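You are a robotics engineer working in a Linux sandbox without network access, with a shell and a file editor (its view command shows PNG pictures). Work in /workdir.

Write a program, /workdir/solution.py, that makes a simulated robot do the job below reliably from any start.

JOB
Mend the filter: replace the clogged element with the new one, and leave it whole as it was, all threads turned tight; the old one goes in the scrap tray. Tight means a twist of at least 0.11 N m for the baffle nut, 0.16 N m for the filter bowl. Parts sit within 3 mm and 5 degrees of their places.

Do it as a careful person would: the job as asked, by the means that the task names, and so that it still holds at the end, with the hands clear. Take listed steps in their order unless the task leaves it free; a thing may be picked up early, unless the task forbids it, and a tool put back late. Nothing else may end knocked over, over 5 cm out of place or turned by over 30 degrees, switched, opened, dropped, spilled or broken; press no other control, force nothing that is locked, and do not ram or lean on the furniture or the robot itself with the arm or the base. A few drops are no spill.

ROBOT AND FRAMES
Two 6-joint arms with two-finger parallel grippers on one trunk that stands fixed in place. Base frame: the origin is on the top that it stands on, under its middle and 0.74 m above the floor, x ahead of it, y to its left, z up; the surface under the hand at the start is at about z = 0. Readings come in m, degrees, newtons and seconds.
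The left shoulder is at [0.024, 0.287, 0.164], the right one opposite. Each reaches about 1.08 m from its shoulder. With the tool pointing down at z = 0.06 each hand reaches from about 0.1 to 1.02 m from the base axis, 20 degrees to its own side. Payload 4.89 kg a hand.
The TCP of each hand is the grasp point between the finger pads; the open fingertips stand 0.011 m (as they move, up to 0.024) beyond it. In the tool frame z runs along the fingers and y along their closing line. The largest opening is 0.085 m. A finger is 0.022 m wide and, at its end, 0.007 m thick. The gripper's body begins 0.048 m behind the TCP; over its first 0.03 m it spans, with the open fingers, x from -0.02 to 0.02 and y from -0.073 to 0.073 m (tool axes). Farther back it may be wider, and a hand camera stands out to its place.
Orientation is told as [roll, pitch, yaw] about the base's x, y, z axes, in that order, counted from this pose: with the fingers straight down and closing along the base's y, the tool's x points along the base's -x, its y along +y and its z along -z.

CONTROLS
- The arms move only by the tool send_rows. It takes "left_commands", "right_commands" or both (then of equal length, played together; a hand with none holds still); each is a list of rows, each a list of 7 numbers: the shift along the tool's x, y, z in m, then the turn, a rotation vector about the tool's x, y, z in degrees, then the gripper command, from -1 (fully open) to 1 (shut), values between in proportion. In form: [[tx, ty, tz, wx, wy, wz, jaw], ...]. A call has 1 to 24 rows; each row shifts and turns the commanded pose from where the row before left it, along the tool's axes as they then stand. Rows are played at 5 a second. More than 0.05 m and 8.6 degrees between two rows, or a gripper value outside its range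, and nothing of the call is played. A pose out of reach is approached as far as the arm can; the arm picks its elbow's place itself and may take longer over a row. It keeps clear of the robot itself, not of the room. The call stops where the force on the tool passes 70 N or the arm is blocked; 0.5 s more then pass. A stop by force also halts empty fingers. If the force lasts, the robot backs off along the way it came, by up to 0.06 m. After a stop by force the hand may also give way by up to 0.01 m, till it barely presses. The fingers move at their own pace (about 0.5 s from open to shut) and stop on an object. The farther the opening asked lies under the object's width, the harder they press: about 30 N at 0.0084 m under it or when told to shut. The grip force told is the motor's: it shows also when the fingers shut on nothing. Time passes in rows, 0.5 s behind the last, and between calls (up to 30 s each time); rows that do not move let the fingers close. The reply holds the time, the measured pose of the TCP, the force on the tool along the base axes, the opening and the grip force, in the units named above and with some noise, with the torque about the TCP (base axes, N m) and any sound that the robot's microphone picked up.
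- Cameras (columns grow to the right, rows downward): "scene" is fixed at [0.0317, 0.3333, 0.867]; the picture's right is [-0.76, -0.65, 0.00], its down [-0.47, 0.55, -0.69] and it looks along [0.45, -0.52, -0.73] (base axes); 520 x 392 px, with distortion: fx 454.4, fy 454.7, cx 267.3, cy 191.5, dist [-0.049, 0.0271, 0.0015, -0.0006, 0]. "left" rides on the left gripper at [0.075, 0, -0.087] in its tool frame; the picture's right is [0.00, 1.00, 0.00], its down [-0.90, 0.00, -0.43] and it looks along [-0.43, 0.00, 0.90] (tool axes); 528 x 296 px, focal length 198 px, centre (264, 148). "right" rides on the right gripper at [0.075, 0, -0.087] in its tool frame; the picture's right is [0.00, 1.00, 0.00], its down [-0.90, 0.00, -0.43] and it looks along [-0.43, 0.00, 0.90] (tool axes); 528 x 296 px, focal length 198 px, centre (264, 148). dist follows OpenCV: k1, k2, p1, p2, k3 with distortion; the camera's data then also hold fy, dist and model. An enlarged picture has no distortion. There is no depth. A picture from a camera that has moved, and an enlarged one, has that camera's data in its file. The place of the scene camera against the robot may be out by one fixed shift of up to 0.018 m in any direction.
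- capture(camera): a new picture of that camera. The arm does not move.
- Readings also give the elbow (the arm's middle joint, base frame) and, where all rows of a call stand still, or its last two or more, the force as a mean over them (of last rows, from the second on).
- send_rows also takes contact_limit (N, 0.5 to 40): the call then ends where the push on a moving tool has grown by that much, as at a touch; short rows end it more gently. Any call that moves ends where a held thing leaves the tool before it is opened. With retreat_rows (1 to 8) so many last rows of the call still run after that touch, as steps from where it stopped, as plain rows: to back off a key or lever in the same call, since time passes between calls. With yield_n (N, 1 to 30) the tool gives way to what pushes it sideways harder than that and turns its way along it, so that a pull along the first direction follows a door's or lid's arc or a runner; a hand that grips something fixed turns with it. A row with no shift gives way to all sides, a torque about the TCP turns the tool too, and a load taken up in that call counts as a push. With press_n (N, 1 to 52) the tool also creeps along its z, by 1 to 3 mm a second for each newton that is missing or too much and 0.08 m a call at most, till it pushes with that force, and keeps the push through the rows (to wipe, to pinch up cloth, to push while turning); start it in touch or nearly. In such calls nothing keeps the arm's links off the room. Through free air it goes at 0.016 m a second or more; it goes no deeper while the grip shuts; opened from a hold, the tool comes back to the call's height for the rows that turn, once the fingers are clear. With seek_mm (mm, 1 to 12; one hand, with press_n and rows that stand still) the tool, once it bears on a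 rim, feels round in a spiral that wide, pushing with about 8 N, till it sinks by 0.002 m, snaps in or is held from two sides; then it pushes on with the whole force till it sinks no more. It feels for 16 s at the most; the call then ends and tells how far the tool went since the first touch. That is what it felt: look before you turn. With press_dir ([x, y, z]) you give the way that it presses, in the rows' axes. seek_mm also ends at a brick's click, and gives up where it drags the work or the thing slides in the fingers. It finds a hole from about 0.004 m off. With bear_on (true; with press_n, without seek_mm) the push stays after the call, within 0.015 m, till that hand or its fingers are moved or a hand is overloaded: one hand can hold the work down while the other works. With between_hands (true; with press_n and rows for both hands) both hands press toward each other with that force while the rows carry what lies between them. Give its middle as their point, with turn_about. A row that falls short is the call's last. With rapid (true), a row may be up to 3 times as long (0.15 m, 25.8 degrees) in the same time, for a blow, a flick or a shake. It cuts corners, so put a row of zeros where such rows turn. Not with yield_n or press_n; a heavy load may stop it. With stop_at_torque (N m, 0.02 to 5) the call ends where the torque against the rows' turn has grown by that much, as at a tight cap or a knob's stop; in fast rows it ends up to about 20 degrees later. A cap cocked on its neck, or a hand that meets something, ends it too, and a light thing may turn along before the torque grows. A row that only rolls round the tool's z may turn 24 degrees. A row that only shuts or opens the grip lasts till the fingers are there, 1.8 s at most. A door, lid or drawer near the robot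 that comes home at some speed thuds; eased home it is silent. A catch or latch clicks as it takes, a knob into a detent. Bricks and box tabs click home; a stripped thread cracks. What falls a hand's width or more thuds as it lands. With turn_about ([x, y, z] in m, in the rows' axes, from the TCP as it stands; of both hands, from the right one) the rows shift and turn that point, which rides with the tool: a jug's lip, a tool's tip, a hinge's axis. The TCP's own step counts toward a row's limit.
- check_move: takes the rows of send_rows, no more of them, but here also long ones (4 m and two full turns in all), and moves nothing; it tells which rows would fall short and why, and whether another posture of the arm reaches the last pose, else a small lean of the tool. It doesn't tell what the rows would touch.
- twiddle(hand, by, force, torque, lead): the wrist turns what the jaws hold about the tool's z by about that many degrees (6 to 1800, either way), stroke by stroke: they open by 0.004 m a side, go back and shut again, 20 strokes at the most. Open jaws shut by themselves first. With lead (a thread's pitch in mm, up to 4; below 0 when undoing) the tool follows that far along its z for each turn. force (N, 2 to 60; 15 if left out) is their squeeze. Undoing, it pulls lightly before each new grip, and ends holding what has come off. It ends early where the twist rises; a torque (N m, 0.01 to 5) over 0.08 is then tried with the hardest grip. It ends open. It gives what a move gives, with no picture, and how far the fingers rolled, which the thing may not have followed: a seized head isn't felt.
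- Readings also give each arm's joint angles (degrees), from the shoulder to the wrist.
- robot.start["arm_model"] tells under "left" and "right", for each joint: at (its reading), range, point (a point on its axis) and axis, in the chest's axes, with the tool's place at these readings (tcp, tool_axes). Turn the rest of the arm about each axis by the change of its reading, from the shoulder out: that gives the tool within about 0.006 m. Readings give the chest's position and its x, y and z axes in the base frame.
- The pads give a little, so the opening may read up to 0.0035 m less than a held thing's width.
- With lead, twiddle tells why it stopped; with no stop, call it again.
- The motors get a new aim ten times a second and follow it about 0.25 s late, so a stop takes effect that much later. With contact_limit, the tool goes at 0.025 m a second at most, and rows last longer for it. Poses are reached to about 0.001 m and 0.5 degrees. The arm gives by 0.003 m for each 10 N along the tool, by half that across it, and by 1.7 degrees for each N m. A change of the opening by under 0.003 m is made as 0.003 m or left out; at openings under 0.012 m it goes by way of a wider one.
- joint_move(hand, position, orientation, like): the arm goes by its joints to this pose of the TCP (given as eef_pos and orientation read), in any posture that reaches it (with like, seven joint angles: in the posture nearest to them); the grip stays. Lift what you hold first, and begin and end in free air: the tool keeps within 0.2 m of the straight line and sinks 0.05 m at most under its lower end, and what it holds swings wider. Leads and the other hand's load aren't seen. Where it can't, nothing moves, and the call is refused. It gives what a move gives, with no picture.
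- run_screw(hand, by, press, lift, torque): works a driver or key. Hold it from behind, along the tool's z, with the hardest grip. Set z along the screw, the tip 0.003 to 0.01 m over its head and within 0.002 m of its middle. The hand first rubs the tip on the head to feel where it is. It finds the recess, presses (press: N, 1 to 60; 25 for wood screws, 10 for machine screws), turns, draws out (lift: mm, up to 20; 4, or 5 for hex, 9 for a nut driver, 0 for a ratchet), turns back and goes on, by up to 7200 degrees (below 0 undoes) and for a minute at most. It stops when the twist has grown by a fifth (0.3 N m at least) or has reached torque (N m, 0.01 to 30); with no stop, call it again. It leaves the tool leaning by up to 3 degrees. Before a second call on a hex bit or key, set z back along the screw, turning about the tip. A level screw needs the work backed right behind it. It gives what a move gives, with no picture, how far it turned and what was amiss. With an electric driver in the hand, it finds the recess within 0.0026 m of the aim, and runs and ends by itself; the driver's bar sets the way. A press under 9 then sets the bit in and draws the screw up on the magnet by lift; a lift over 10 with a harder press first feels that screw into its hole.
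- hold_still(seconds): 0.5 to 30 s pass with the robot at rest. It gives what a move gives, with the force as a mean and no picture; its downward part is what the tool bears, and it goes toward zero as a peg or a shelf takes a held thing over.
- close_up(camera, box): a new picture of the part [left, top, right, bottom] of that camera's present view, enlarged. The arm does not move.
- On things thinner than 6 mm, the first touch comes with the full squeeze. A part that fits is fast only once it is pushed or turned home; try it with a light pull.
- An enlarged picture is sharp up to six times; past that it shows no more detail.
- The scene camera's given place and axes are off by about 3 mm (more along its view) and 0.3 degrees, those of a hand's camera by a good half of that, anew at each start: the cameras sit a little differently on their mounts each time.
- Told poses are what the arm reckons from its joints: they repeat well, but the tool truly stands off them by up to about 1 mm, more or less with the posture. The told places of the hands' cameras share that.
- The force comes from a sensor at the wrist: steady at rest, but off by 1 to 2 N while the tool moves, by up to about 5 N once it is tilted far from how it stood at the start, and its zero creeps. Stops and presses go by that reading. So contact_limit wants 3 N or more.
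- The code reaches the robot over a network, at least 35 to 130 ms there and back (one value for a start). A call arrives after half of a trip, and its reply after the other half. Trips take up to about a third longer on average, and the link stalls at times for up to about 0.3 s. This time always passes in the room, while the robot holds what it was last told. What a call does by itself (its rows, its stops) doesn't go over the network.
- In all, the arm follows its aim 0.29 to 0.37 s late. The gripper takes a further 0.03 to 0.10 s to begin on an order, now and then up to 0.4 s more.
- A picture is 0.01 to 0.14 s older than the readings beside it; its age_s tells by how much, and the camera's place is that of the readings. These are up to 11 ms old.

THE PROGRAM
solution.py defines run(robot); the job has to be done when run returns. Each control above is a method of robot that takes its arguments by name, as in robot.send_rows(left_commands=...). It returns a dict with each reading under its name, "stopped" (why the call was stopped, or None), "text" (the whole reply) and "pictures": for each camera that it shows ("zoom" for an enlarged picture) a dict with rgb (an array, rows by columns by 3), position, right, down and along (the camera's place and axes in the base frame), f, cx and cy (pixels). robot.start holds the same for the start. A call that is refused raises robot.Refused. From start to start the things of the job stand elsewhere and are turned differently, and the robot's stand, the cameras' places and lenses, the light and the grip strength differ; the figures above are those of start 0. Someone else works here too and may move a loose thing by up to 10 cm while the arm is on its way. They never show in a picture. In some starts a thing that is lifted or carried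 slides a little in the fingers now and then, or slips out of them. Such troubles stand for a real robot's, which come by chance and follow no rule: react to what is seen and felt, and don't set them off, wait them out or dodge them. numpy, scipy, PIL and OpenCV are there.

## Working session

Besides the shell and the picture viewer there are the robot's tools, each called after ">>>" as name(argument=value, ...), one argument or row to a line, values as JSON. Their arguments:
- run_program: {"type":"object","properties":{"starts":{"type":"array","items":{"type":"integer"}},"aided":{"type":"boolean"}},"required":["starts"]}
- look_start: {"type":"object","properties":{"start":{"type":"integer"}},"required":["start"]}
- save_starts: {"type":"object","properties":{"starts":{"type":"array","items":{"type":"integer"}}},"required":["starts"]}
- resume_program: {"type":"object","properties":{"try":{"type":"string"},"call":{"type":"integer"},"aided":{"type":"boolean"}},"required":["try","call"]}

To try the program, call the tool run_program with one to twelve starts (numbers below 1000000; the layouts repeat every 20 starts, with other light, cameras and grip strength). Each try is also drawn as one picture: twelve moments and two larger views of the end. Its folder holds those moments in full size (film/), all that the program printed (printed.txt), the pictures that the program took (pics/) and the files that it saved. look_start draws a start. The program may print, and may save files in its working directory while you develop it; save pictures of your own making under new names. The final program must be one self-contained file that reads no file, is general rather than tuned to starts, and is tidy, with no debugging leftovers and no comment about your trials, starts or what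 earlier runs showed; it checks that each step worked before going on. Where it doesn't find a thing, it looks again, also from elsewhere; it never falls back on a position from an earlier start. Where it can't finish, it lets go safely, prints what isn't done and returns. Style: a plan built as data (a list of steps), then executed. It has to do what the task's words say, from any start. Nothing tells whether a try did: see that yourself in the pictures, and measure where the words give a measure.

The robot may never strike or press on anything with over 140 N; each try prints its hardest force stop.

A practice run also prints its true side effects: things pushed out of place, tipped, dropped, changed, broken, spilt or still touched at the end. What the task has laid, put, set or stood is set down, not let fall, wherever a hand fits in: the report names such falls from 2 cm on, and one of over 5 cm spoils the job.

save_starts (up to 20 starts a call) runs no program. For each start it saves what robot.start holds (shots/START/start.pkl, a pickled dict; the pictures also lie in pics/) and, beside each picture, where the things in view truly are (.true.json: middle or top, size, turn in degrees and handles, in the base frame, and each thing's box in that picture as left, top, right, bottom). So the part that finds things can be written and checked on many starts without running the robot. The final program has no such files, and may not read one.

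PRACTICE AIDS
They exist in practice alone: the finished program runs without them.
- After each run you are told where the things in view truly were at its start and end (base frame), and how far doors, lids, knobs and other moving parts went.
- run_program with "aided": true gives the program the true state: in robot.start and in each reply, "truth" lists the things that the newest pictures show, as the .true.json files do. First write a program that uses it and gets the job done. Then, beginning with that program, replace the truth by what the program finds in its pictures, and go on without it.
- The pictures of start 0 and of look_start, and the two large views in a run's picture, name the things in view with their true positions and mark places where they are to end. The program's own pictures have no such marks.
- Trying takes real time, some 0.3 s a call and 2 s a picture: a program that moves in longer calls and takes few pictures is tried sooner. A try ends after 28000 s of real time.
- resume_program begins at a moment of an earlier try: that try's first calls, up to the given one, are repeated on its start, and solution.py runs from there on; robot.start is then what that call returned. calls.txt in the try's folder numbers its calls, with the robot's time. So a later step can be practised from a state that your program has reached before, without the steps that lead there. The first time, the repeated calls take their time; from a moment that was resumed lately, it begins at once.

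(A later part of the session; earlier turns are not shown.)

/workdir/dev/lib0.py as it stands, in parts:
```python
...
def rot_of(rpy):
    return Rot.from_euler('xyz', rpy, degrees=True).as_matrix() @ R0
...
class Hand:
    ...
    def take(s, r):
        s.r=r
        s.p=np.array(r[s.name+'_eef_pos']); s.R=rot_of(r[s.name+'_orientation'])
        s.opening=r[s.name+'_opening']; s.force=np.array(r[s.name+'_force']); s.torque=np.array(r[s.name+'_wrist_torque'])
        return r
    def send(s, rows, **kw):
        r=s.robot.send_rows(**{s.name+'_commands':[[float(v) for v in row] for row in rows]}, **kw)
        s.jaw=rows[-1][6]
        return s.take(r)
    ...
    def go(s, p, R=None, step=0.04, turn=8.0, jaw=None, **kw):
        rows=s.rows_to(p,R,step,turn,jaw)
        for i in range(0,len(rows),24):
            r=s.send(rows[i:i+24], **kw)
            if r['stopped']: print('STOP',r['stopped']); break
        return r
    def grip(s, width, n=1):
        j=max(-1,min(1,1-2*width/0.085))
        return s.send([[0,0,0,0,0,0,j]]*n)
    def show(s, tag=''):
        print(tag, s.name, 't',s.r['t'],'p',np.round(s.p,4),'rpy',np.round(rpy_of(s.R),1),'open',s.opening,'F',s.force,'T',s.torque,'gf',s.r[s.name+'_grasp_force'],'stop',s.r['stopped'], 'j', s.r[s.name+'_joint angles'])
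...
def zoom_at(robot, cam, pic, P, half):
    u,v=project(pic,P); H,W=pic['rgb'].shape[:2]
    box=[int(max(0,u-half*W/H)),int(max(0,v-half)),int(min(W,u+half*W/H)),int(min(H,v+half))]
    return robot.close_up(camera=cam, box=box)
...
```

>>> run_program(
  starts=[12],
  aided=true,
)

```text
start 12: the program ran to its end; ended at 8 s after 18 calls; force stops 0; side effects: none; picture: runs/002_start12/film.png
truly, at the start (base frame, m): new element middle [0.235, -0.092, 0.018], turned 55.0 degrees; filter bowl middle [0.348, 0.0, 0.081], turned -90.0 degrees; bowl guard middle [0.348, 0.0, 0.065], turned -90.0 degrees; scrap tray top [0.259, 0.171, 0.004], turned -102.0 degrees; filter leaflet middle [0.577, 0.102, 0.133], turned -89.0 degrees; pallet leaflet middle [0.627, -0.45, 0.133], turned -90.0 degrees; pallet plate middle [0.318, -0.25, 0.022], turned -86.0 degrees
truly, at the end (base frame, m): new element middle [0.235, -0.092, 0.018], turned 55.0 degrees; filter bowl middle [0.348, 0.0, 0.081], turned -90.0 degrees; bowl guard middle [0.348, 0.0, 0.065], turned -90.0 degrees; scrap tray top [0.259, 0.171, 0.004], turned -102.0 degrees; filter leaflet middle [0.577, 0.102, 0.133], turned -89.0 degrees; scrap tray middle [0.259, 0.171, 0.015], turned -102.0 degrees; pallet plate middle [0.318, -0.25, 0.022], turned -86.0 degrees
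 {'position': array([7.000e-04, 8.670e-02, 9.801e-01]), 'right': array([-0.1403, -0.9901,  0.    ]), 'down': array([-0.9281,  0.1315, -0.3484]), 'along': array([ 0.3449, -0.0489, -0.9374]), 'f': 2856.4, 'cx': 133.9, 'cy': 224.3, 'age_s': 0.045, 'rgb': (392, 520, 3)}
 right t 2.0 p [ 0.3501 -0.3     0.3495] rpy [ 0.2 -0.2 -0.1] open 0.0851 F [ 0.1 -0.3  0.5] T [0.04 0.03 0.  ] gf 0.1 stop None j [-2.9, -28.9, 0.0, 110.9, 82.1, 89.8, -2.9]
t: 2.0
left_eef_pos: [0.5232, 0.2022, 0.4021]
left_orientation: [0.0, 0.0, -0.1]
left_force: [0.0, 0.3, -0.2]
left_wrist_torque: [-0.04, 0.01, 0.0]
left_opening: 0.0851
left_grasp_force: 0.0
left_joint angles: [10.0, 0.8, 0.0, 81.1, 81.9, 90.0, 9.9]
left_elbow: [0.0649, 0.412, 0.589]
right_eef_pos: [0.3501, -0.3, 0.3495]
right_orientation: [0.2, -0.2, -0.1]
right_force: [0.1, -0.3, 0.5]
right_wrist_torque: [0.04, 0.03, 0.0]
right_opening: 0.0851
right_grasp_force: 0.1
right_joint angles: [-2.9, -28.9, 0.0, 110.9, 82.1, 89.8, -2.9]
right_elbow: [-0.145, -0.402, 0.5358]
right joints allow a turn about the tool's z of: [170.0, -170.0]
chest position: [0.0001, -0.0, 0.1639]
chest axes: [[1.0, -0.0001, 0.0], [0.0001, 1.0, 0.0], [0.0, 0.0, 1.0]]
dict_keys(['stopped', 'text', 't', 'left_eef_pos', 'left_orientation', 'left_force', 'left_wrist_torque', 'left_opening', 'left_grasp_force', 'left_joint angles', 'left_elbow', 'right_eef_pos', 'right_orientation', 'right_force', 'right_wrist_torque', 'right_opening', 'right_grasp_force', 'right_joint angles', 'right_elbow', "right joints allow a turn about the tool's z of", 'chest position', 'chest axes', 'truth', 'pictures']) dict_keys([])
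 right t 4.3 p [ 3.287e-01 -1.000e-04  2.493e-01] rpy [-0.2  0.  -0.1] open 0.0851 F [ 0.4 -0.9  0.5] T [0.13 0.06 0.01] gf 0.0 stop None j [41.9, 0.2, 0.0, 104.2, 104.3, 90.2, 42.0]
3.70 times; it has an f, cx and cy of its own {'position': array([ 0.2541, -0.0007,  0.3364]), 'right': array([1.5e-03, 1.0e+00, 6.0e-04]), 'down': array([ 0.902 , -0.0016,  0.4317]), 'along': array([ 4.317e-01, -1.000e-04, -9.020e-01]), 'f': 731.2, 'cx': 264.0, 'cy': 229.4, 'age_s': 0.045, 'rgb': (296, 528, 3)}
 right t 5.9 p [2.813e-01 2.000e-04 1.704e-01] rpy [  0.6 -29.9  -0.3] open 0.0851 F [-1.2 -1.5 -1.4] T [ 0.2  -0.26  0.14] gf 0.1 stop None j [58.4, 0.3, 0.0, 127.1, 144.6, 114.9, 54.7]
 right t 7.8 p [0.3993 0.1003 0.2795] rpy [ -0.2 -19.9  -0.1] open 0.0851 F [-1.3 -2.2 -1. ] T [ 0.28 -0.26  0.12] gf 0.0 stop None j [50.5, 11.9, 0.0, 92.1, 116.9, 105.4, 48.9]
```

```bash
cd /workdir; ls -R runs/002_start12; cat runs/002_start12/calls.txt; cat > dev/mont.py <<'EOF'
import sys
from PIL import Image, ImageDraw
out=sys.argv[1]; cols=int(sys.argv[2]); sc=float(sys.argv[3]); fs=sys.argv[4:]
ims=[Image.open(f).convert('RGB') for f in fs]
ims=[im.resize((int(im.width*sc),int(im.height*sc)),Image.LANCZOS) for im in ims]
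w=max(i.width for i in ims); h=max(i.height for i in ims)
W=Image.new('RGB',(w*cols,h*((len(ims)+cols-1)//cols)))
for i,im in enumerate(ims):
    W.paste(im,((i%cols)*w,(i//cols)*h)); ImageDraw.Draw(W).text(((i%cols)*w+3,(i//cols)*h+3),'/'.join(fs[i].split('/')[-3:]).replace('/pics',''),fill=(255,255,0))
W.save(out)
EOF
python3 dev/mont.py /tmp/a.png 3 1.2 runs/002_start12/pics/00[1-5]_zoom.png
```

```text
runs/002_start12:
calls.txt
film
film.png
pics
printed.txt
solution.py

runs/002_start12/film:
00_0s.png
01_0s.png
02_0s.png
03_6s.png
04_6s.png
05_6s.png
06_6s.png
07_6s.png
08_6s.png
09_8s.png
10_8s.png
11_8s.png

runs/002_start12/pics:
000_left.json
000_left.png
000_right.json
000_right.png
000_scene.json
000_scene.png
001_zoom.json
001_zoom.png
002_zoom.json
002_zoom.png
003_zoom.json
003_zoom.png
004_zoom.json
004_zoom.png
005_zoom.json
005_zoom.png
008_right.json
008_right.png
009_zoom.json
009_zoom.png
012_right.json
012_right.png
013_zoom.json
013_zoom.png
015_right.json
015_right.png
016_zoom.json
016_zoom.png
017_zoom.json
017_zoom.png
018_zoom.json
018_zoom.png
019_zoom.json
019_zoom.png
1 0.1 s close_up
2 0.1 s close_up
3 0.2 s close_up
4 0.2 s close_up
5 0.3 s close_up
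6 2.0 s send_rows
7 4.3 s send_rows
8 4.4 s capture
9 4.4 s close_up
10 5.9 s send_rows
11 6.0 s capture
12 6.0 s close_up
13 7.8 s send_rows
14 7.8 s capture
15 7.9 s close_up
16 7.9 s close_up
17 8.0 s close_up
18 8.1 s close_up
```

View /tmp/a.png

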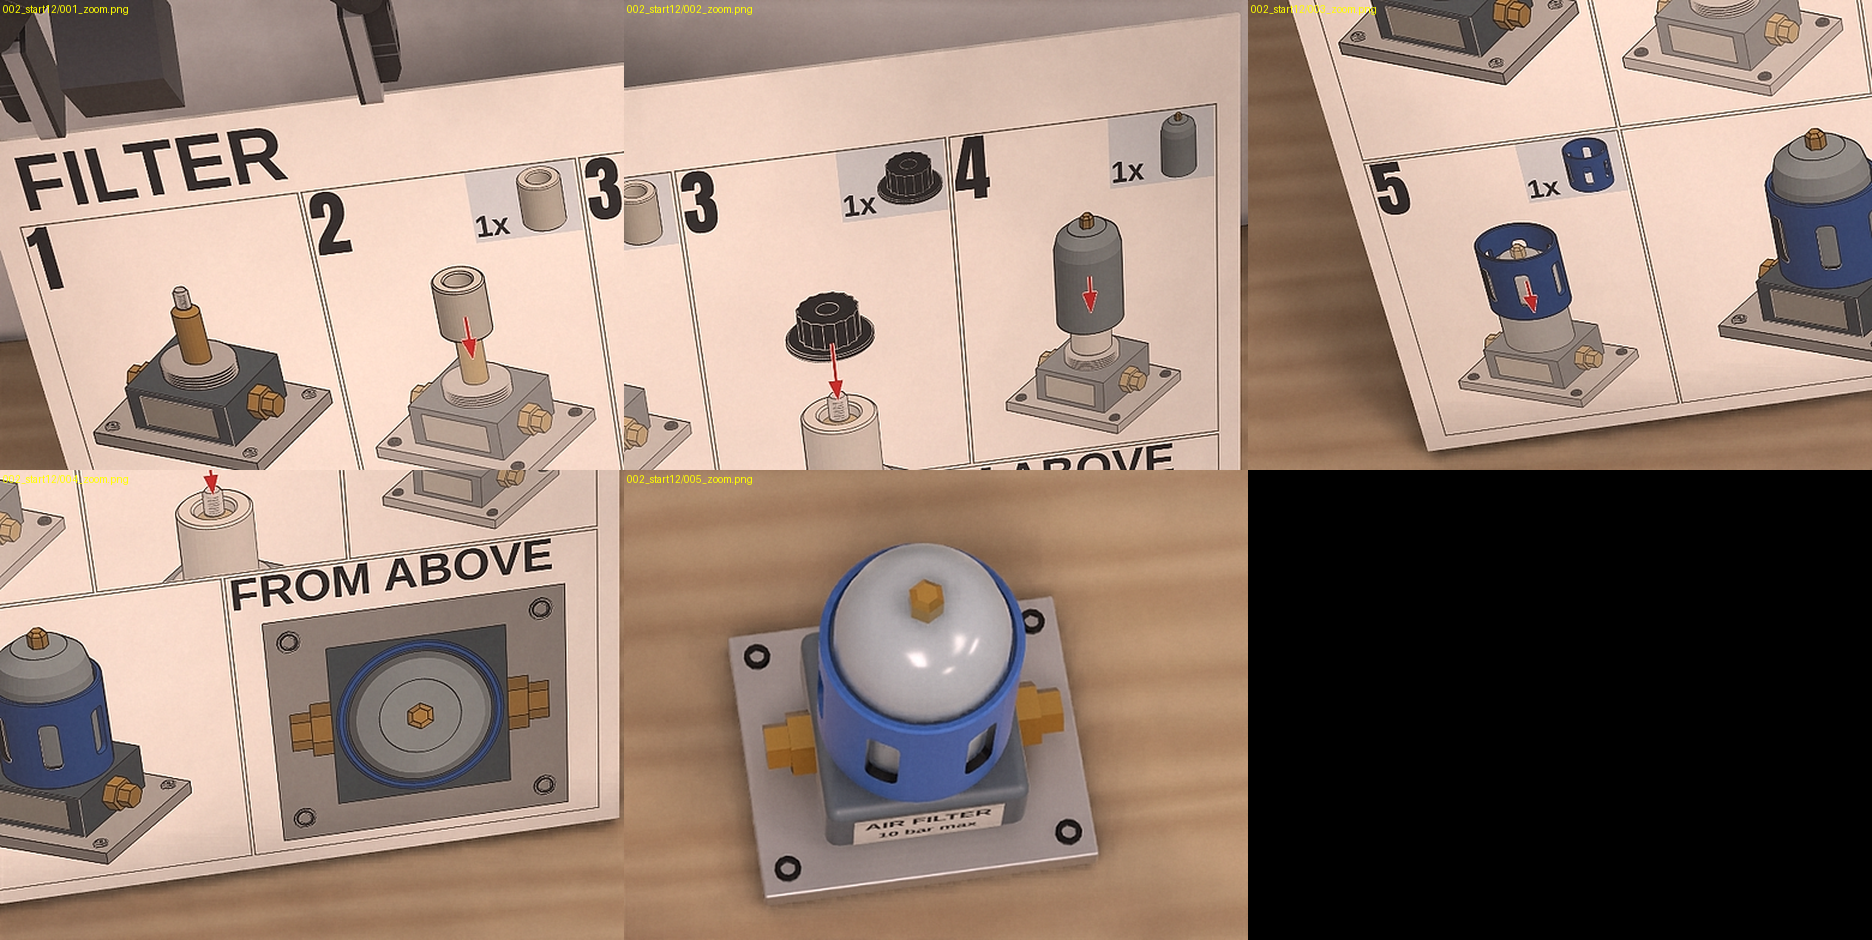

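```bash
cd /workdir; python3 dev/mont.py /tmp/a.png 2 1.7 runs/002_start12/pics/008_right.png runs/002_start12/pics/009_zoom.png runs/002_start12/pics/012_right.png runs/002_start12/pics/013_zoom.png; cat runs/002_start12/printed.txt | head -3 | cut -c1-1500
```

```text
[{'name': 'new element', 'centre': [0.235, -0.092, 0.018], 'size': [0.03, 0.03, 0.036], 'yaw': 55.0, 'tilt': 0, 'foot_top_z': [0.0, 0.036]}, {'name': 'filter bowl', 'centre': [0.348, 0.0, 0.081], 'size': [0.049, 0.049, 0.089], 'yaw': -90.0, 'tilt': 0, 'foot_top_z': [0.036, 0.125]}, {'name': 'bowl guard', 'centre': [0.348, 0.0, 0.065], 'size': [0.057, 0.057, 0.058], 'yaw': -90.0, 'tilt': 0, 'foot_top_z': [0.036, 0.094]}, {'name': 'scrap tray', 'top': [0.259, 0.171, 0.004], 'size': [0.116, 0.086], 'yaw': -102.0}, {'name': 'filter leaflet', 'centre': [0.577, 0.102, 0.133], 'size': [0.42, 0.193, 0.265], 'yaw': -89.0, 'tilt': 0, 'foot_top_z': [0.0, 0.265]}, {'name': 'pallet leaflet', 'centre': [0.627, -0.45, 0.133], 'size': [0.42, 0.193, 0.265], 'yaw': -90.0, 'tilt': 0, 'foot_top_z': [0.0, 0.265]}, {'name': 'pallet plate', 'centre': [0.318, -0.25, 0.022], 'size': [0.138, 0.138, 0.043], 'yaw': -86.0, 'tilt': 0, 'foot_top_z': [0.0, 0.043]}]
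5.12 times; it has an f, cx and cy of its own {'position': array([7.000e-04, 8.670e-02, 9.801e-01]), 'right': array([-0.1403, -0.9901,  0.    ]), 'down': array([-0.9281,  0.1315, -0.3484]), 'along': array([ 0.3449, -0.0489, -0.9374]), 'f': 2054.2, 'cx': 711.5, 'cy': 849.8, 'age_s': 0.051, 'rgb': (392, 520, 3)}
5.12 times; it has an f, cx and cy of its own {'position': array([7.000e-04, 8.670e-02, 9.801e-01]), 'right': array([-0.1403, -0.9901,  0.    ]), 'down': array([-0.9281,  0.1315, -0.3484]), 'along': array([ 0.3449, -0.0489, -0.9374]), 'f': 2054.7, 'cx': 271.6, 'cy': 861.4, 'age_s': 0.055, 'rgb': (392, 520, 3)}
```

View /tmp/a.png

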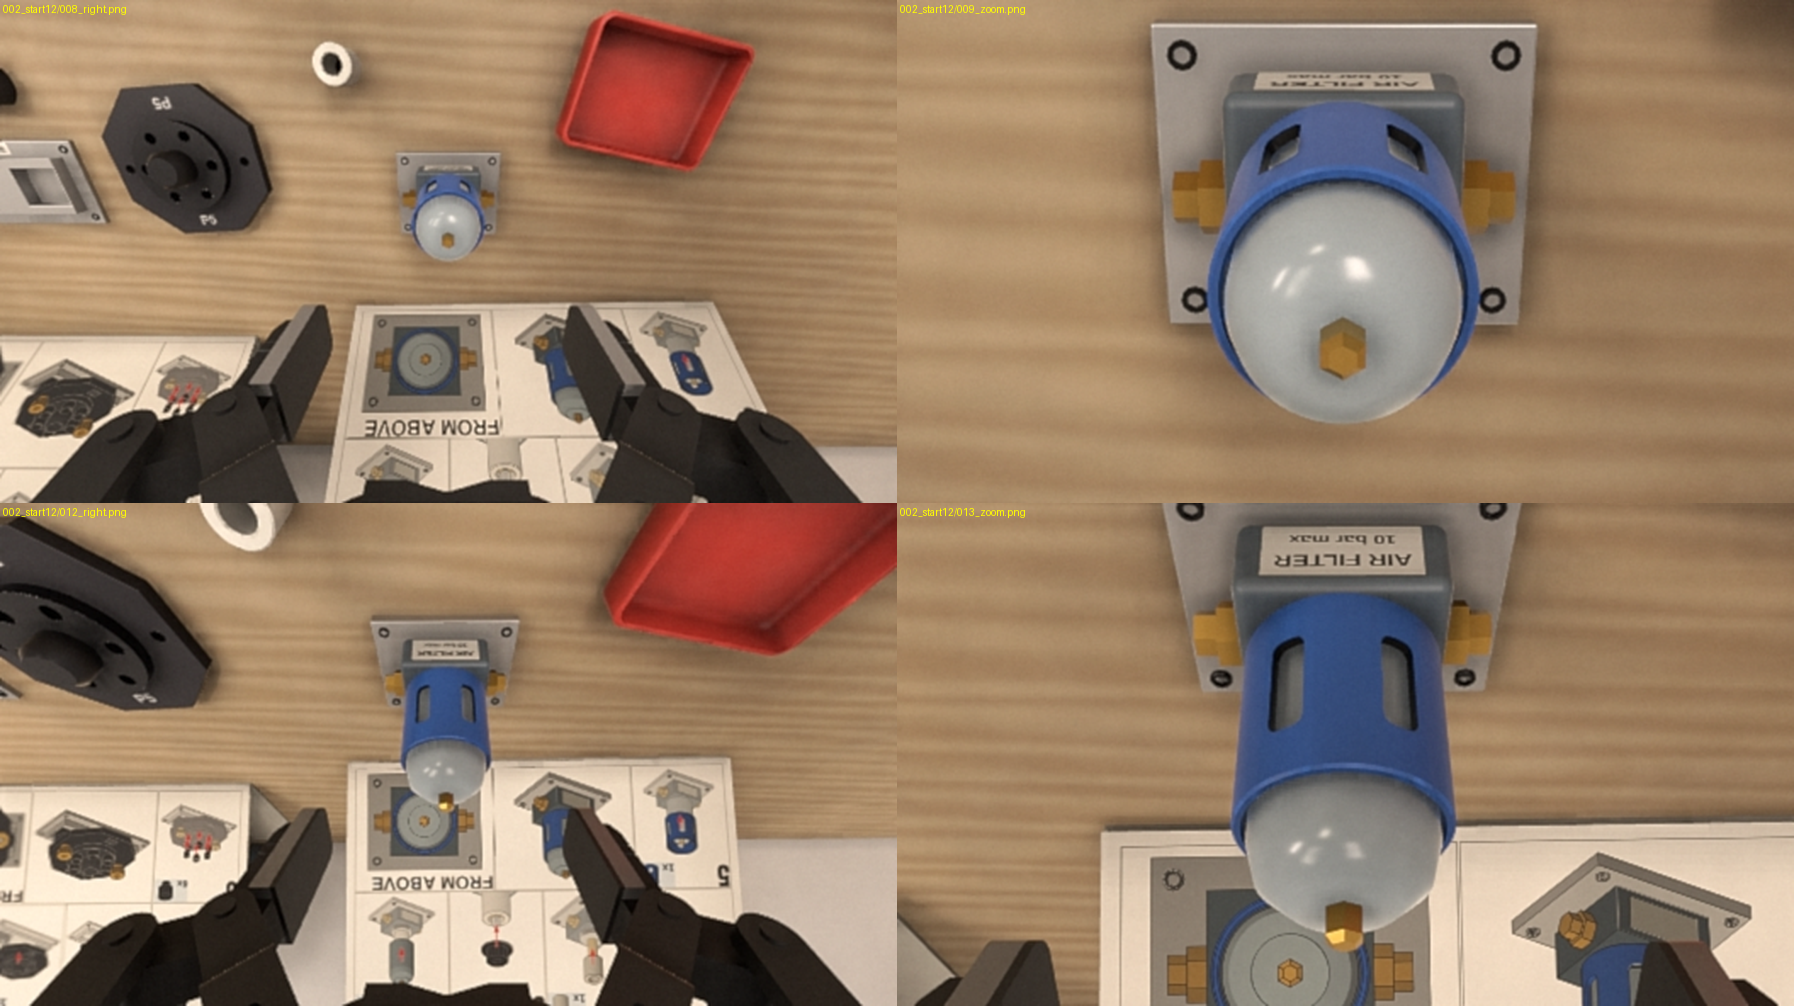

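View /workdir/runs/002_start12/film.png

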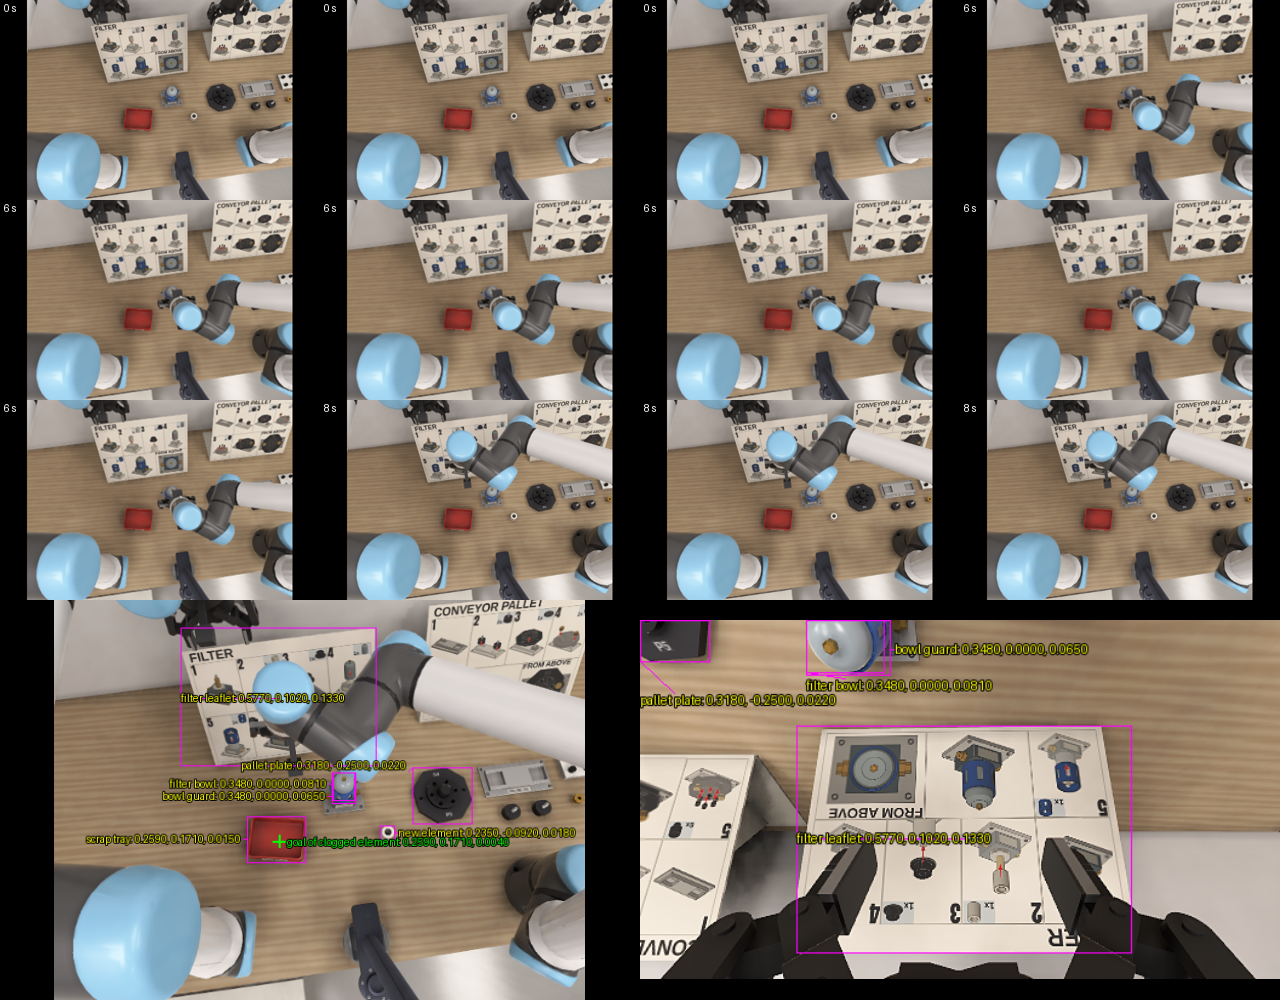

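```bash
cd /workdir; cat > dev/e2.py <<'EOF'
def run(robot):
    h=Hand(robot,'right')
    def still(t=0.5): h.take(robot.hold_still(seconds=t))
    def snap(P=None,half=50):
        r=robot.capture(camera='right'); pic=r['pictures']['right']
        if P is not None: r=zoom_at(robot,'right',pic,P,half)
        print([t for t in r['truth'] if 'leaflet' not in t['name'] and 'pallet' not in t['name'] and 'tray' not in t['name']])
    def sc():
        zoom_at(robot,'scene',robot.start['pictures']['scene'],[0.33,0,0.07],45)
    F=np.array([0.348,0,0])
    D=rot_of([0,0,0])
    h.go([0.35,-0.3,0.35],D); h.show(); still(); h.show()
    h.go(F+[0,0,0.16],D); h.show(); still(); h.show()
    h.go(F+[0,0,0.16],D); h.show(); still(); h.show()
    snap(F+[0,0,0.09],70)
    h.go(F+[0,0,0.085],D,step=0.01,contact_limit=8); h.show('down'); still(); h.show()
    snap(); sc()
    h.grip(0.052); h.show('grip'); still(); h.show()
    snap()
    h.go(h.p+[0,0,0.01],D,step=0.002); h.show('lift'); still(); h.show()
    h.go(h.p+[0,0,0.09],D,step=0.01); h.show('lift'); still(); h.show()
    snap(); sc()
    G=np.array([0.22,0.03,0])
    h.go(G+[0,0,0.185],D); still(); h.go(G+[0,0,0.06],D); still(); h.show()
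    h.go(G+[0,0,0.04],D,step=0.002,contact_limit=4); h.show('set'); still(); h.show()
    h.grip(0.085); h.show()
    h.go(G+[0,0,0.16],D); still()
    snap(G+[0,0,0.05],50)
    h.go(F+[0,0,0.16],D); still(); h.go(F+[0,0,0.16],D); still();
    snap(F+[0,0,0.09],70)
    h.go(F+[0,0,0.088],D,step=0.01,contact_limit=8); h.show('down'); still(); h.show()
    h.grip(0.044); h.show('grip'); still(); h.show()
    snap(); sc()
    r=h.take(robot.twiddle(hand='right',by=-360,force=30,lead=-2)); print(r['text']); print(r.keys())
    snap(); sc()
EOF
cat dev/lib0.py dev/e2.py > solution.py
```

```text
(no output)
```

>>> run_program(
  starts=[12],
  aided=true,
)

```text
start 12: the program ran to its end; ended at 80 s after 47 calls; force stops 0; side effects: none; picture: runs/003_start12/film.png
truly, at the start (base frame, m): new element middle [0.235, -0.092, 0.018], turned 55.0 degrees; filter bowl middle [0.348, 0.0, 0.081], turned -90.0 degrees; bowl guard middle [0.348, 0.0, 0.065], turned -90.0 degrees; scrap tray top [0.259, 0.171, 0.004], turned -102.0 degrees; filter leaflet middle [0.577, 0.102, 0.133], turned -89.0 degrees; pallet leaflet middle [0.627, -0.45, 0.133], turned -90.0 degrees; pallet plate middle [0.318, -0.25, 0.022], turned -86.0 degrees
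truly, at the end (base frame, m): new element middle [0.235, -0.092, 0.018], turned 55.0 degrees; filter bowl middle [0.348, 0.0, 0.083], turned -90.0 degrees; bowl guard middle [0.221, 0.03, 0.029], turned -90.0 degrees; scrap tray top [0.259, 0.171, 0.004], turned -102.0 degrees; scrap tray middle [0.259, 0.171, 0.015], turned -102.0 degrees; filter leaflet middle [0.577, 0.102, 0.133], turned -89.0 degrees; pallet plate middle [0.318, -0.25, 0.022], turned -86.0 degrees; pallet foot middle [0.248, -0.41, 0.021], turned -90.0 degrees
1 stop None j [40.4, 12.1, 0.0, 117.6, 129.8, 90.2, 40.7]
grip right t 44.7 p [ 0.3477 -0.0004  0.0877] rpy [ 0.2 -0.3 -0.2] open 0.0486 F [ 0.2 -0.6  1. ] T [0.03 0.04 0.02] gf 18.3 stop None j [40.3, 11.9, 0.0, 117.8, 130.1, 90.0, 40.6]
 right t 45.7 p [ 0.3477 -0.0004  0.0877] rpy [ 0.2 -0.3 -0.2] open 0.0486 F [ 0.3 -0.7  1.1] T [0.07 0.05 0.01] gf 18.3 stop None j [40.3, 11.9, 0.0, 117.8, 130.1, 90.0, 40.6]
[{'name': 'new element', 'centre': [0.235, -0.092, 0.018], 'size': [0.03, 0.03, 0.036], 'yaw': 55.0, 'tilt': 0, 'foot_top_z': [0.0, 0.036]}, {'name': 'filter bowl', 'centre': [0.348, 0.0, 0.081], 'size': [0.049, 0.049, 0.089], 'yaw': -90.0, 'tilt': 0, 'foot_top_z': [0.036, 0.125]}, {'name': 'bowl guard', 'centre': [0.221, 0.03, 0.029], 'size': [0.057, 0.057, 0.058], 'yaw': -90.0, 'tilt': 0, 'foot_top_z': [0.0, 0.058]}]
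t: 80.0
left_eef_pos: [0.5233, 0.2021, 0.402]
left_orientation: [0.0, 0.0, 0.0]
left_force: [0.1, 0.0, 0.1]
left_mean force: [0.01, 0.02, -0.13]
left_wrist_torque: [0.0, 0.02, 0.01]
left_opening: 0.0851
left_grasp_force: 0.0
left_joint angles: [10.0, 0.8, 0.0, 81.1, 81.9, 90.0, 9.9]
left_elbow: [0.0649, 0.412, 0.589]
right_eef_pos: [0.348, -0.0001, 0.0902]
right_orientation: [0.3, 0.1, 179.1]
right_force: [-0.3, 0.2, 0.6]
right_mean force: [-0.1, 0.29, 0.58]
right_wrist_torque: [-0.02, -0.03, 0.01]
right_opening: 0.0733
right_grasp_force: 0.0
right_joint angles: [40.4, 11.9, 0.0, 117.2, 129.0, 90.2, -138.7]
right_elbow: [0.122, -0.358, 0.5798]
chest position: [0.0001, -0.0, 0.1639]
chest axes: [[1.0, 0.0, 0.0], [0.0, 1.0, 0.0], [0.0, 0.0, 1.0]]
fingers rolled: -360.0
strokes: 4
dict_keys(['stopped', 'text', 't', 'left_eef_pos', 'left_orientation', 'left_force', 'left_mean force', 'left_wrist_torque', 'left_opening', 'left_grasp_force', 'left_joint angles', 'left_elbow', 'right_eef_pos', 'right_orientation', 'right_force', 'right_mean force', 'right_wrist_torque', 'right_opening', 'right_grasp_force', 'right_joint angles', 'right_elbow', 'chest position', 'chest axes', 'fingers rolled', 'strokes', 'truth', 'pictures'])
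[{'name': 'new element', 'centre': [0.235, -0.092, 0.018], 'size': [0.03, 0.03, 0.036], 'yaw': 55.0, 'tilt': 0, 'foot_top_z': [0.0, 0.036]}, {'name': 'filter bowl', 'centre': [0.348, 0.0, 0.083], 'size': [0.049, 0.049, 0.089], 'yaw': -90.0, 'tilt': 0, 'foot_top_z': [0.038, 0.127]}, {'name': 'bowl guard', 'centre': [0.221, 0.03, 0.029], 'size': [0.057, 0.057, 0.058], 'yaw': -90.0, 'tilt': 0, 'foot_top_z': [0.0, 0.058]}]
```

```bash
cd /workdir; grep -v "^\[{" runs/003_start12/printed.txt | head -36; ls runs/003_start12/pics; python3 dev/mont.py /tmp/a.png 4 1 $(ls runs/003_start12/pics/*.png | tail -n +4)
```

```text
 right t 1.7 p [ 0.3501 -0.2999  0.3499] rpy [ 0.2 -0.2 -0.1] open 0.0851 F [ 0.2 -1.1  1.3] T [0.16 0.05 0.  ] gf 0.1 stop None j [-2.9, -28.9, 0.0, 110.8, 82.1, 89.8, -2.8]
 right t 2.8 p [ 0.3502 -0.2999  0.35  ] rpy [ 0.1  0.  -0.1] open 0.0851 F [ 0.7 -0.8  1.2] T [0.11 0.11 0.  ] gf 0.1 stop None j [-2.8, -28.7, 0.0, 110.7, 81.9, 89.9, -2.7]
 right t 5.2 p [ 3.472e-01 -3.000e-04  1.594e-01] rpy [-0.2  0.  -0.1] open 0.0851 F [-0.1 -0.4  1. ] T [ 0.07 -0.03  0.02] gf 0.1 stop None j [40.4, 6.1, 0.0, 112.0, 118.1, 90.1, 40.5]
 right t 6.3 p [ 0.3471 -0.0004  0.1594] rpy [ 0.1  0.  -0.1] open 0.0851 F [-0.2 -0.6  1. ] T [ 0.09 -0.04  0.02] gf 0.1 stop None j [40.3, 6.0, 0.0, 112.2, 118.3, 90.0, 40.4]
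 right t 7.2 p [ 0.3485 -0.0007  0.1604] rpy [-0.4  0.   0.4] open 0.0851 F [-0.2 -0.1  0.7] T [ 0.01 -0.03  0.  ] gf 0.2 stop None j [40.4, 6.2, 0.0, 111.7, 117.7, 90.3, 40.0]
 right t 8.3 p [ 0.3486 -0.0006  0.1605] rpy [-0.3  0.   0.3] open 0.0851 F [0.1 0.1 0.7] T [-0.01  0.02  0.01] gf 0.0 stop None j [40.3, 6.2, 0.0, 111.8, 117.8, 90.2, 40.1]
down right t 12.1 p [0.3473 0.0005 0.0844] rpy [ 0.   0.  -0.1] open 0.0851 F [-0.5 -0.4  1.2] T [ 0.06 -0.05  0.05] gf 0.0 stop None j [40.4, 12.4, 0.0, 117.7, 130.1, 90.0, 40.5]
 right t 13.2 p [0.3473 0.0005 0.0845] rpy [ 0.   0.  -0.1] open 0.0851 F [-0.7 -0.5  1.1] T [ 0.08 -0.08  0.04] gf 0.1 stop None j [40.4, 12.4, 0.0, 117.7, 130.1, 90.0, 40.5]
grip right t 14.6 p [ 0.3473 -0.      0.0849] rpy [-0.1  0.  -0.1] open 0.057 F [-0.6 -4.1  1.9] T [0.07 0.02 0.04] gf 18.3 stop None j [40.4, 12.3, 0.0, 117.7, 129.9, 90.0, 40.5]
 right t 15.7 p [ 0.3473 -0.      0.0849] rpy [-0.1  0.  -0.1] open 0.057 F [-0.2 -4.2  2. ] T [0.1  0.05 0.04] gf 18.6 stop None j [40.4, 12.3, 0.0, 117.7, 129.9, 90.0, 40.5]
lift right t 17.4 p [0.3476 0.0009 0.0945] rpy [ 0.   0.  -0.1] open 0.057 F [-0.2 -0.8 -0.6] T [ 0.11 -0.02  0.01] gf 19.2 stop None j [40.4, 11.5, 0.0, 116.9, 128.4, 90.0, 40.5]
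 right t 18.5 p [0.3474 0.0008 0.0948] rpy [ 0.   0.  -0.1] open 0.057 F [-0.3 -0.5 -0.5] T [ 0.07 -0.03  0.01] gf 18.6 stop None j [40.4, 11.5, 0.0, 116.9, 128.4, 90.0, 40.5]
lift right t 21.0 p [3.468e-01 2.000e-04 1.848e-01] rpy [ 0.   0.  -0.1] open 0.057 F [-0.3 -0.5 -0.1] T [ 0.08 -0.05 -0.01] gf 19.6 stop None j [40.4, 4.5, 0.0, 109.7, 114.2, 90.0, 40.5]
 right t 22.0 p [3.468e-01 2.000e-04 1.846e-01] rpy [ 0.   0.  -0.1] open 0.057 F [-0.3 -0.5 -0.1] T [ 0.07 -0.05 -0.01] gf 18.7 stop None j [40.4, 4.5, 0.0, 109.7, 114.2, 90.0, 40.5]
 right t 27.3 p [0.2199 0.0297 0.06  ] rpy [ 0.   0.2 -0.2] open 0.057 F [ 0.  -0.5  0.6] T [0.07 0.01 0.03] gf 18.9 stop None j [54.0, 11.2, 0.0, 124.1, 135.2, 89.8, 54.3]
STOP stopped in row 8 (right hand): the force on the tool changed by as much as was asked; the commanded pose now lies on the row's line, as far along as the tool got
set right t 29.5 p [0.2201 0.0299 0.0489] rpy [-0.1 -0.3  0.3] open 0.057 F [ 0.2 -0.5  0.5] T [0.07 0.02 0.03] gf 18.9 stop stopped in row 8 (right hand): the force on the tool changed by as much as was asked; the commanded pose now lies on the row's line, as far along as the tool got j [54.3, 12.6, 0.0, 124.8, 137.5, 90.3, 54.0]
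 right t 30.5 p [0.2201 0.0299 0.0489] rpy [-0.1 -0.3  0.3] open 0.057 F [ 0.4 -0.5  0.4] T [0.07 0.04 0.02] gf 18.9 stop None j [54.3, 12.6, 0.0, 124.8, 137.5, 90.3, 54.0]
 right t 31.6 p [0.2201 0.0299 0.0489] rpy [-0.1 -0.3  0.3] open 0.0851 F [ 0.3 -0.4  0.2] T [0.05 0.03 0.02] gf 0.2 stop None j [54.3, 12.6, 0.0, 124.8, 137.5, 90.3, 54.0]
down right t 42.3 p [ 0.3476 -0.      0.0874] rpy [-0.1 -0.2 -0.2] open 0.0851 F [ 0.3 -0.5  0.7] T [0.08 0.04 0.03] gf 0.1 stop None j [40.5, 12.1, 0.0, 117.6, 129.8, 90.2, 40.7]
 right t 43.4 p [ 0.3478 -0.      0.0874] rpy [-0.1 -0.2 -0.2] open 0.0851 F [ 0.4 -0.3  0.8] T [0.04 0.05 0.03] gf 0.1 stop None j [40.4, 12.1, 0.0, 117.6, 129.8, 90.2, 40.7]
grip right t 44.7 p [ 0.3477 -0.0004  0.0877] rpy [ 0.2 -0.3 -0.2] open 0.0486 F [ 0.2 -0.6  1. ] T [0.03 0.04 0.02] gf 18.3 stop None j [40.3, 11.9, 0.0, 117.8, 130.1, 90.0, 40.6]
 right t 45.7 p [ 0.3477 -0.0004  0.0877] rpy [ 0.2 -0.3 -0.2] open 0.0486 F [ 0.3 -0.7  1.1] T [0.07 0.05 0.01] gf 18.3 stop None j [40.3, 11.9, 0.0, 117.8, 130.1, 90.0, 40.6]
t: 80.0
left_eef_pos: [0.5233, 0.2021, 0.402]
left_orientation: [0.0, 0.0, 0.0]
left_force: [0.1, 0.0, 0.1]
left_mean force: [0.01, 0.02, -0.13]
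left_wrist_torque: [0.0, 0.02, 0.01]
left_opening: 0.0851
left_grasp_force: 0.0
left_joint angles: [10.0, 0.8, 0.0, 81.1, 81.9, 90.0, 9.9]
left_elbow: [0.0649, 0.412, 0.589]
right_eef_pos: [0.348, -0.0001, 0.0902]
right_orientation: [0.3, 0.1, 179.1]
right_force: [-0.3, 0.2, 0.6]
000_left.json
000_left.png
000_right.json
000_right.png
000_scene.json
000_scene.png
008_right.json
008_right.png
009_zoom.json
009_zoom.png
013_right.json
013_right.png
014_zoom.json
014_zoom.png
017_right.json
017_right.png
023_right.json
023_right.png
024_zoom.json
024_zoom.png
036_right.json
036_right.png
037_zoom.json
037_zoom.png
043_right.json
043_right.png
044_zoom.json
044_zoom.png
050_right.json
050_right.png
051_zoom.json
051_zoom.png
054_right.json
054_right.png
055_zoom.json
055_zoom.png
```

View /tmp/a.png

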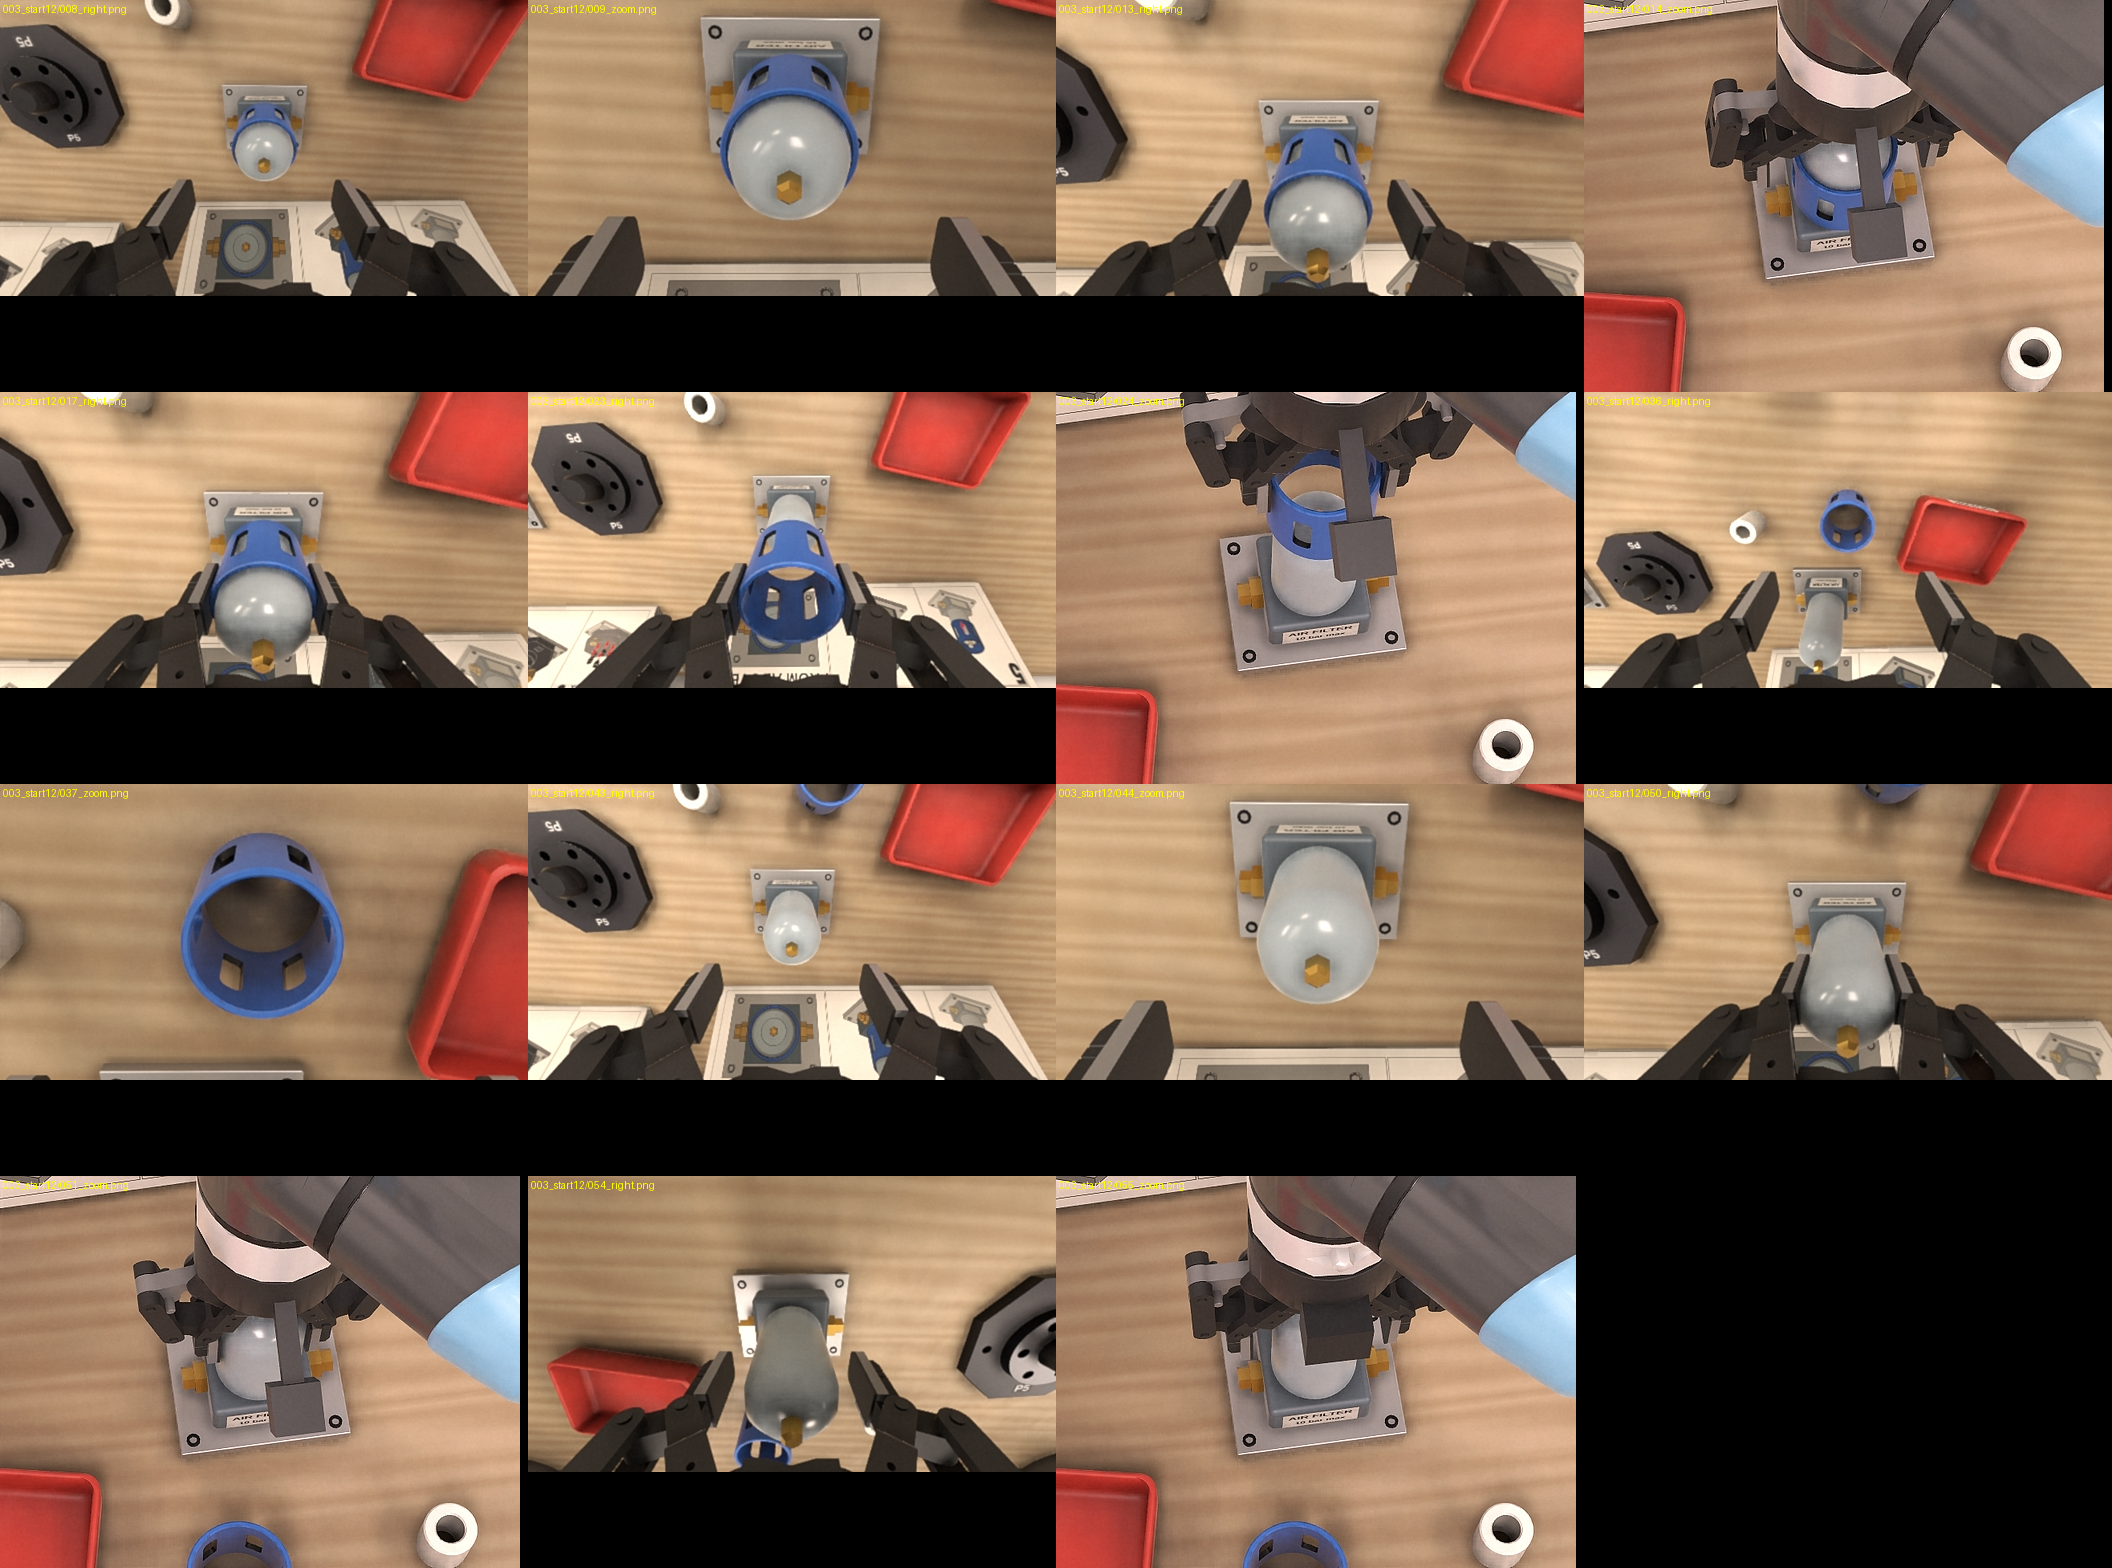

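```bash
cd /workdir; tail -5 runs/003_start12/calls.txt; cat >> dev/lib0.py <<'EOF'
def brief(r):
    return [l for l in r['text'].split('\n') if not l.startswith(('left_','chest','right_elbow'))]
def tr(r):
    print([(t['name'],t['centre'],t['size'],t['yaw'],t['tilt'],t['foot_top_z']) for t in r['truth'] if 'leaflet' not in t['name'] and 'pallet' not in t['name'] and 'tray' not in t['name']])
EOF
cat > dev/e3.py <<'EOF'
def run(robot):
    h=Hand(robot,'right')
    def still(t=0.5): h.take(robot.hold_still(seconds=t))
    def snap(P=None,half=50):
        r=robot.capture(camera='right'); pic=r['pictures']['right']
        if P is not None: r=zoom_at(robot,'right',pic,P,half)
        tr(r)
    sp=robot.capture(camera='scene')['pictures']['scene']
    def sc():
        zoom_at(robot,'scene',sp,[0.33,0,0.07],45)
    F=np.array([0.348,0,0])
    D=rot_of([0,0,0])
    r=h.take(robot.twiddle(hand='right',by=-1800,force=30,lead=-2)); print(brief(r))
    h.jaw=1.0
    snap(); sc()
    h.jaw=1-2*0.041/0.085
    for i in range(4):
        h.send([[0,0,0,0,0,0,h.jaw]]); h.show('zero')
    h.go(h.p+[0,0,0.01],step=0.002); h.show('lift'); still(); h.show()
    snap()
    h.go(h.p+[0,0,0.08],step=0.01); h.show('lift'); still(); h.show()
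    h.go(F+[0,0,0.19],D); snap(); sc()
    G=np.array([0.17,-0.04,0])
    h.go(G+[0,0,0.19],D); still(); h.go(G+[0,0,0.065],D); still(); h.show()
    h.go(G+[0,0,0.04],D,step=0.002,contact_limit=4); h.show('set'); still(); h.show()
    h.grip(0.085); h.show()
    h.go(G+[0,0,0.16],D); still()
    snap(G+[0,0,0.05],50)
    h.go(F+[0,0,0.16],D); still(); h.go(F+[0,0,0.16],D); still();
    snap(F+[0,0,0.08],40)
    h.go([0.30,0.0,0.10],rot_of([0,-45,0])); h.show()
    snap(F+[0,0,0.07],40)
    h.go(F+[0,0,0.16],D)
EOF
cat dev/lib0.py dev/e3.py > solution.py
```

```text
43 45.8 s capture
44 45.9 s close_up
45 80.0 s twiddle
46 80.0 s capture
47 80.1 s close_up
```

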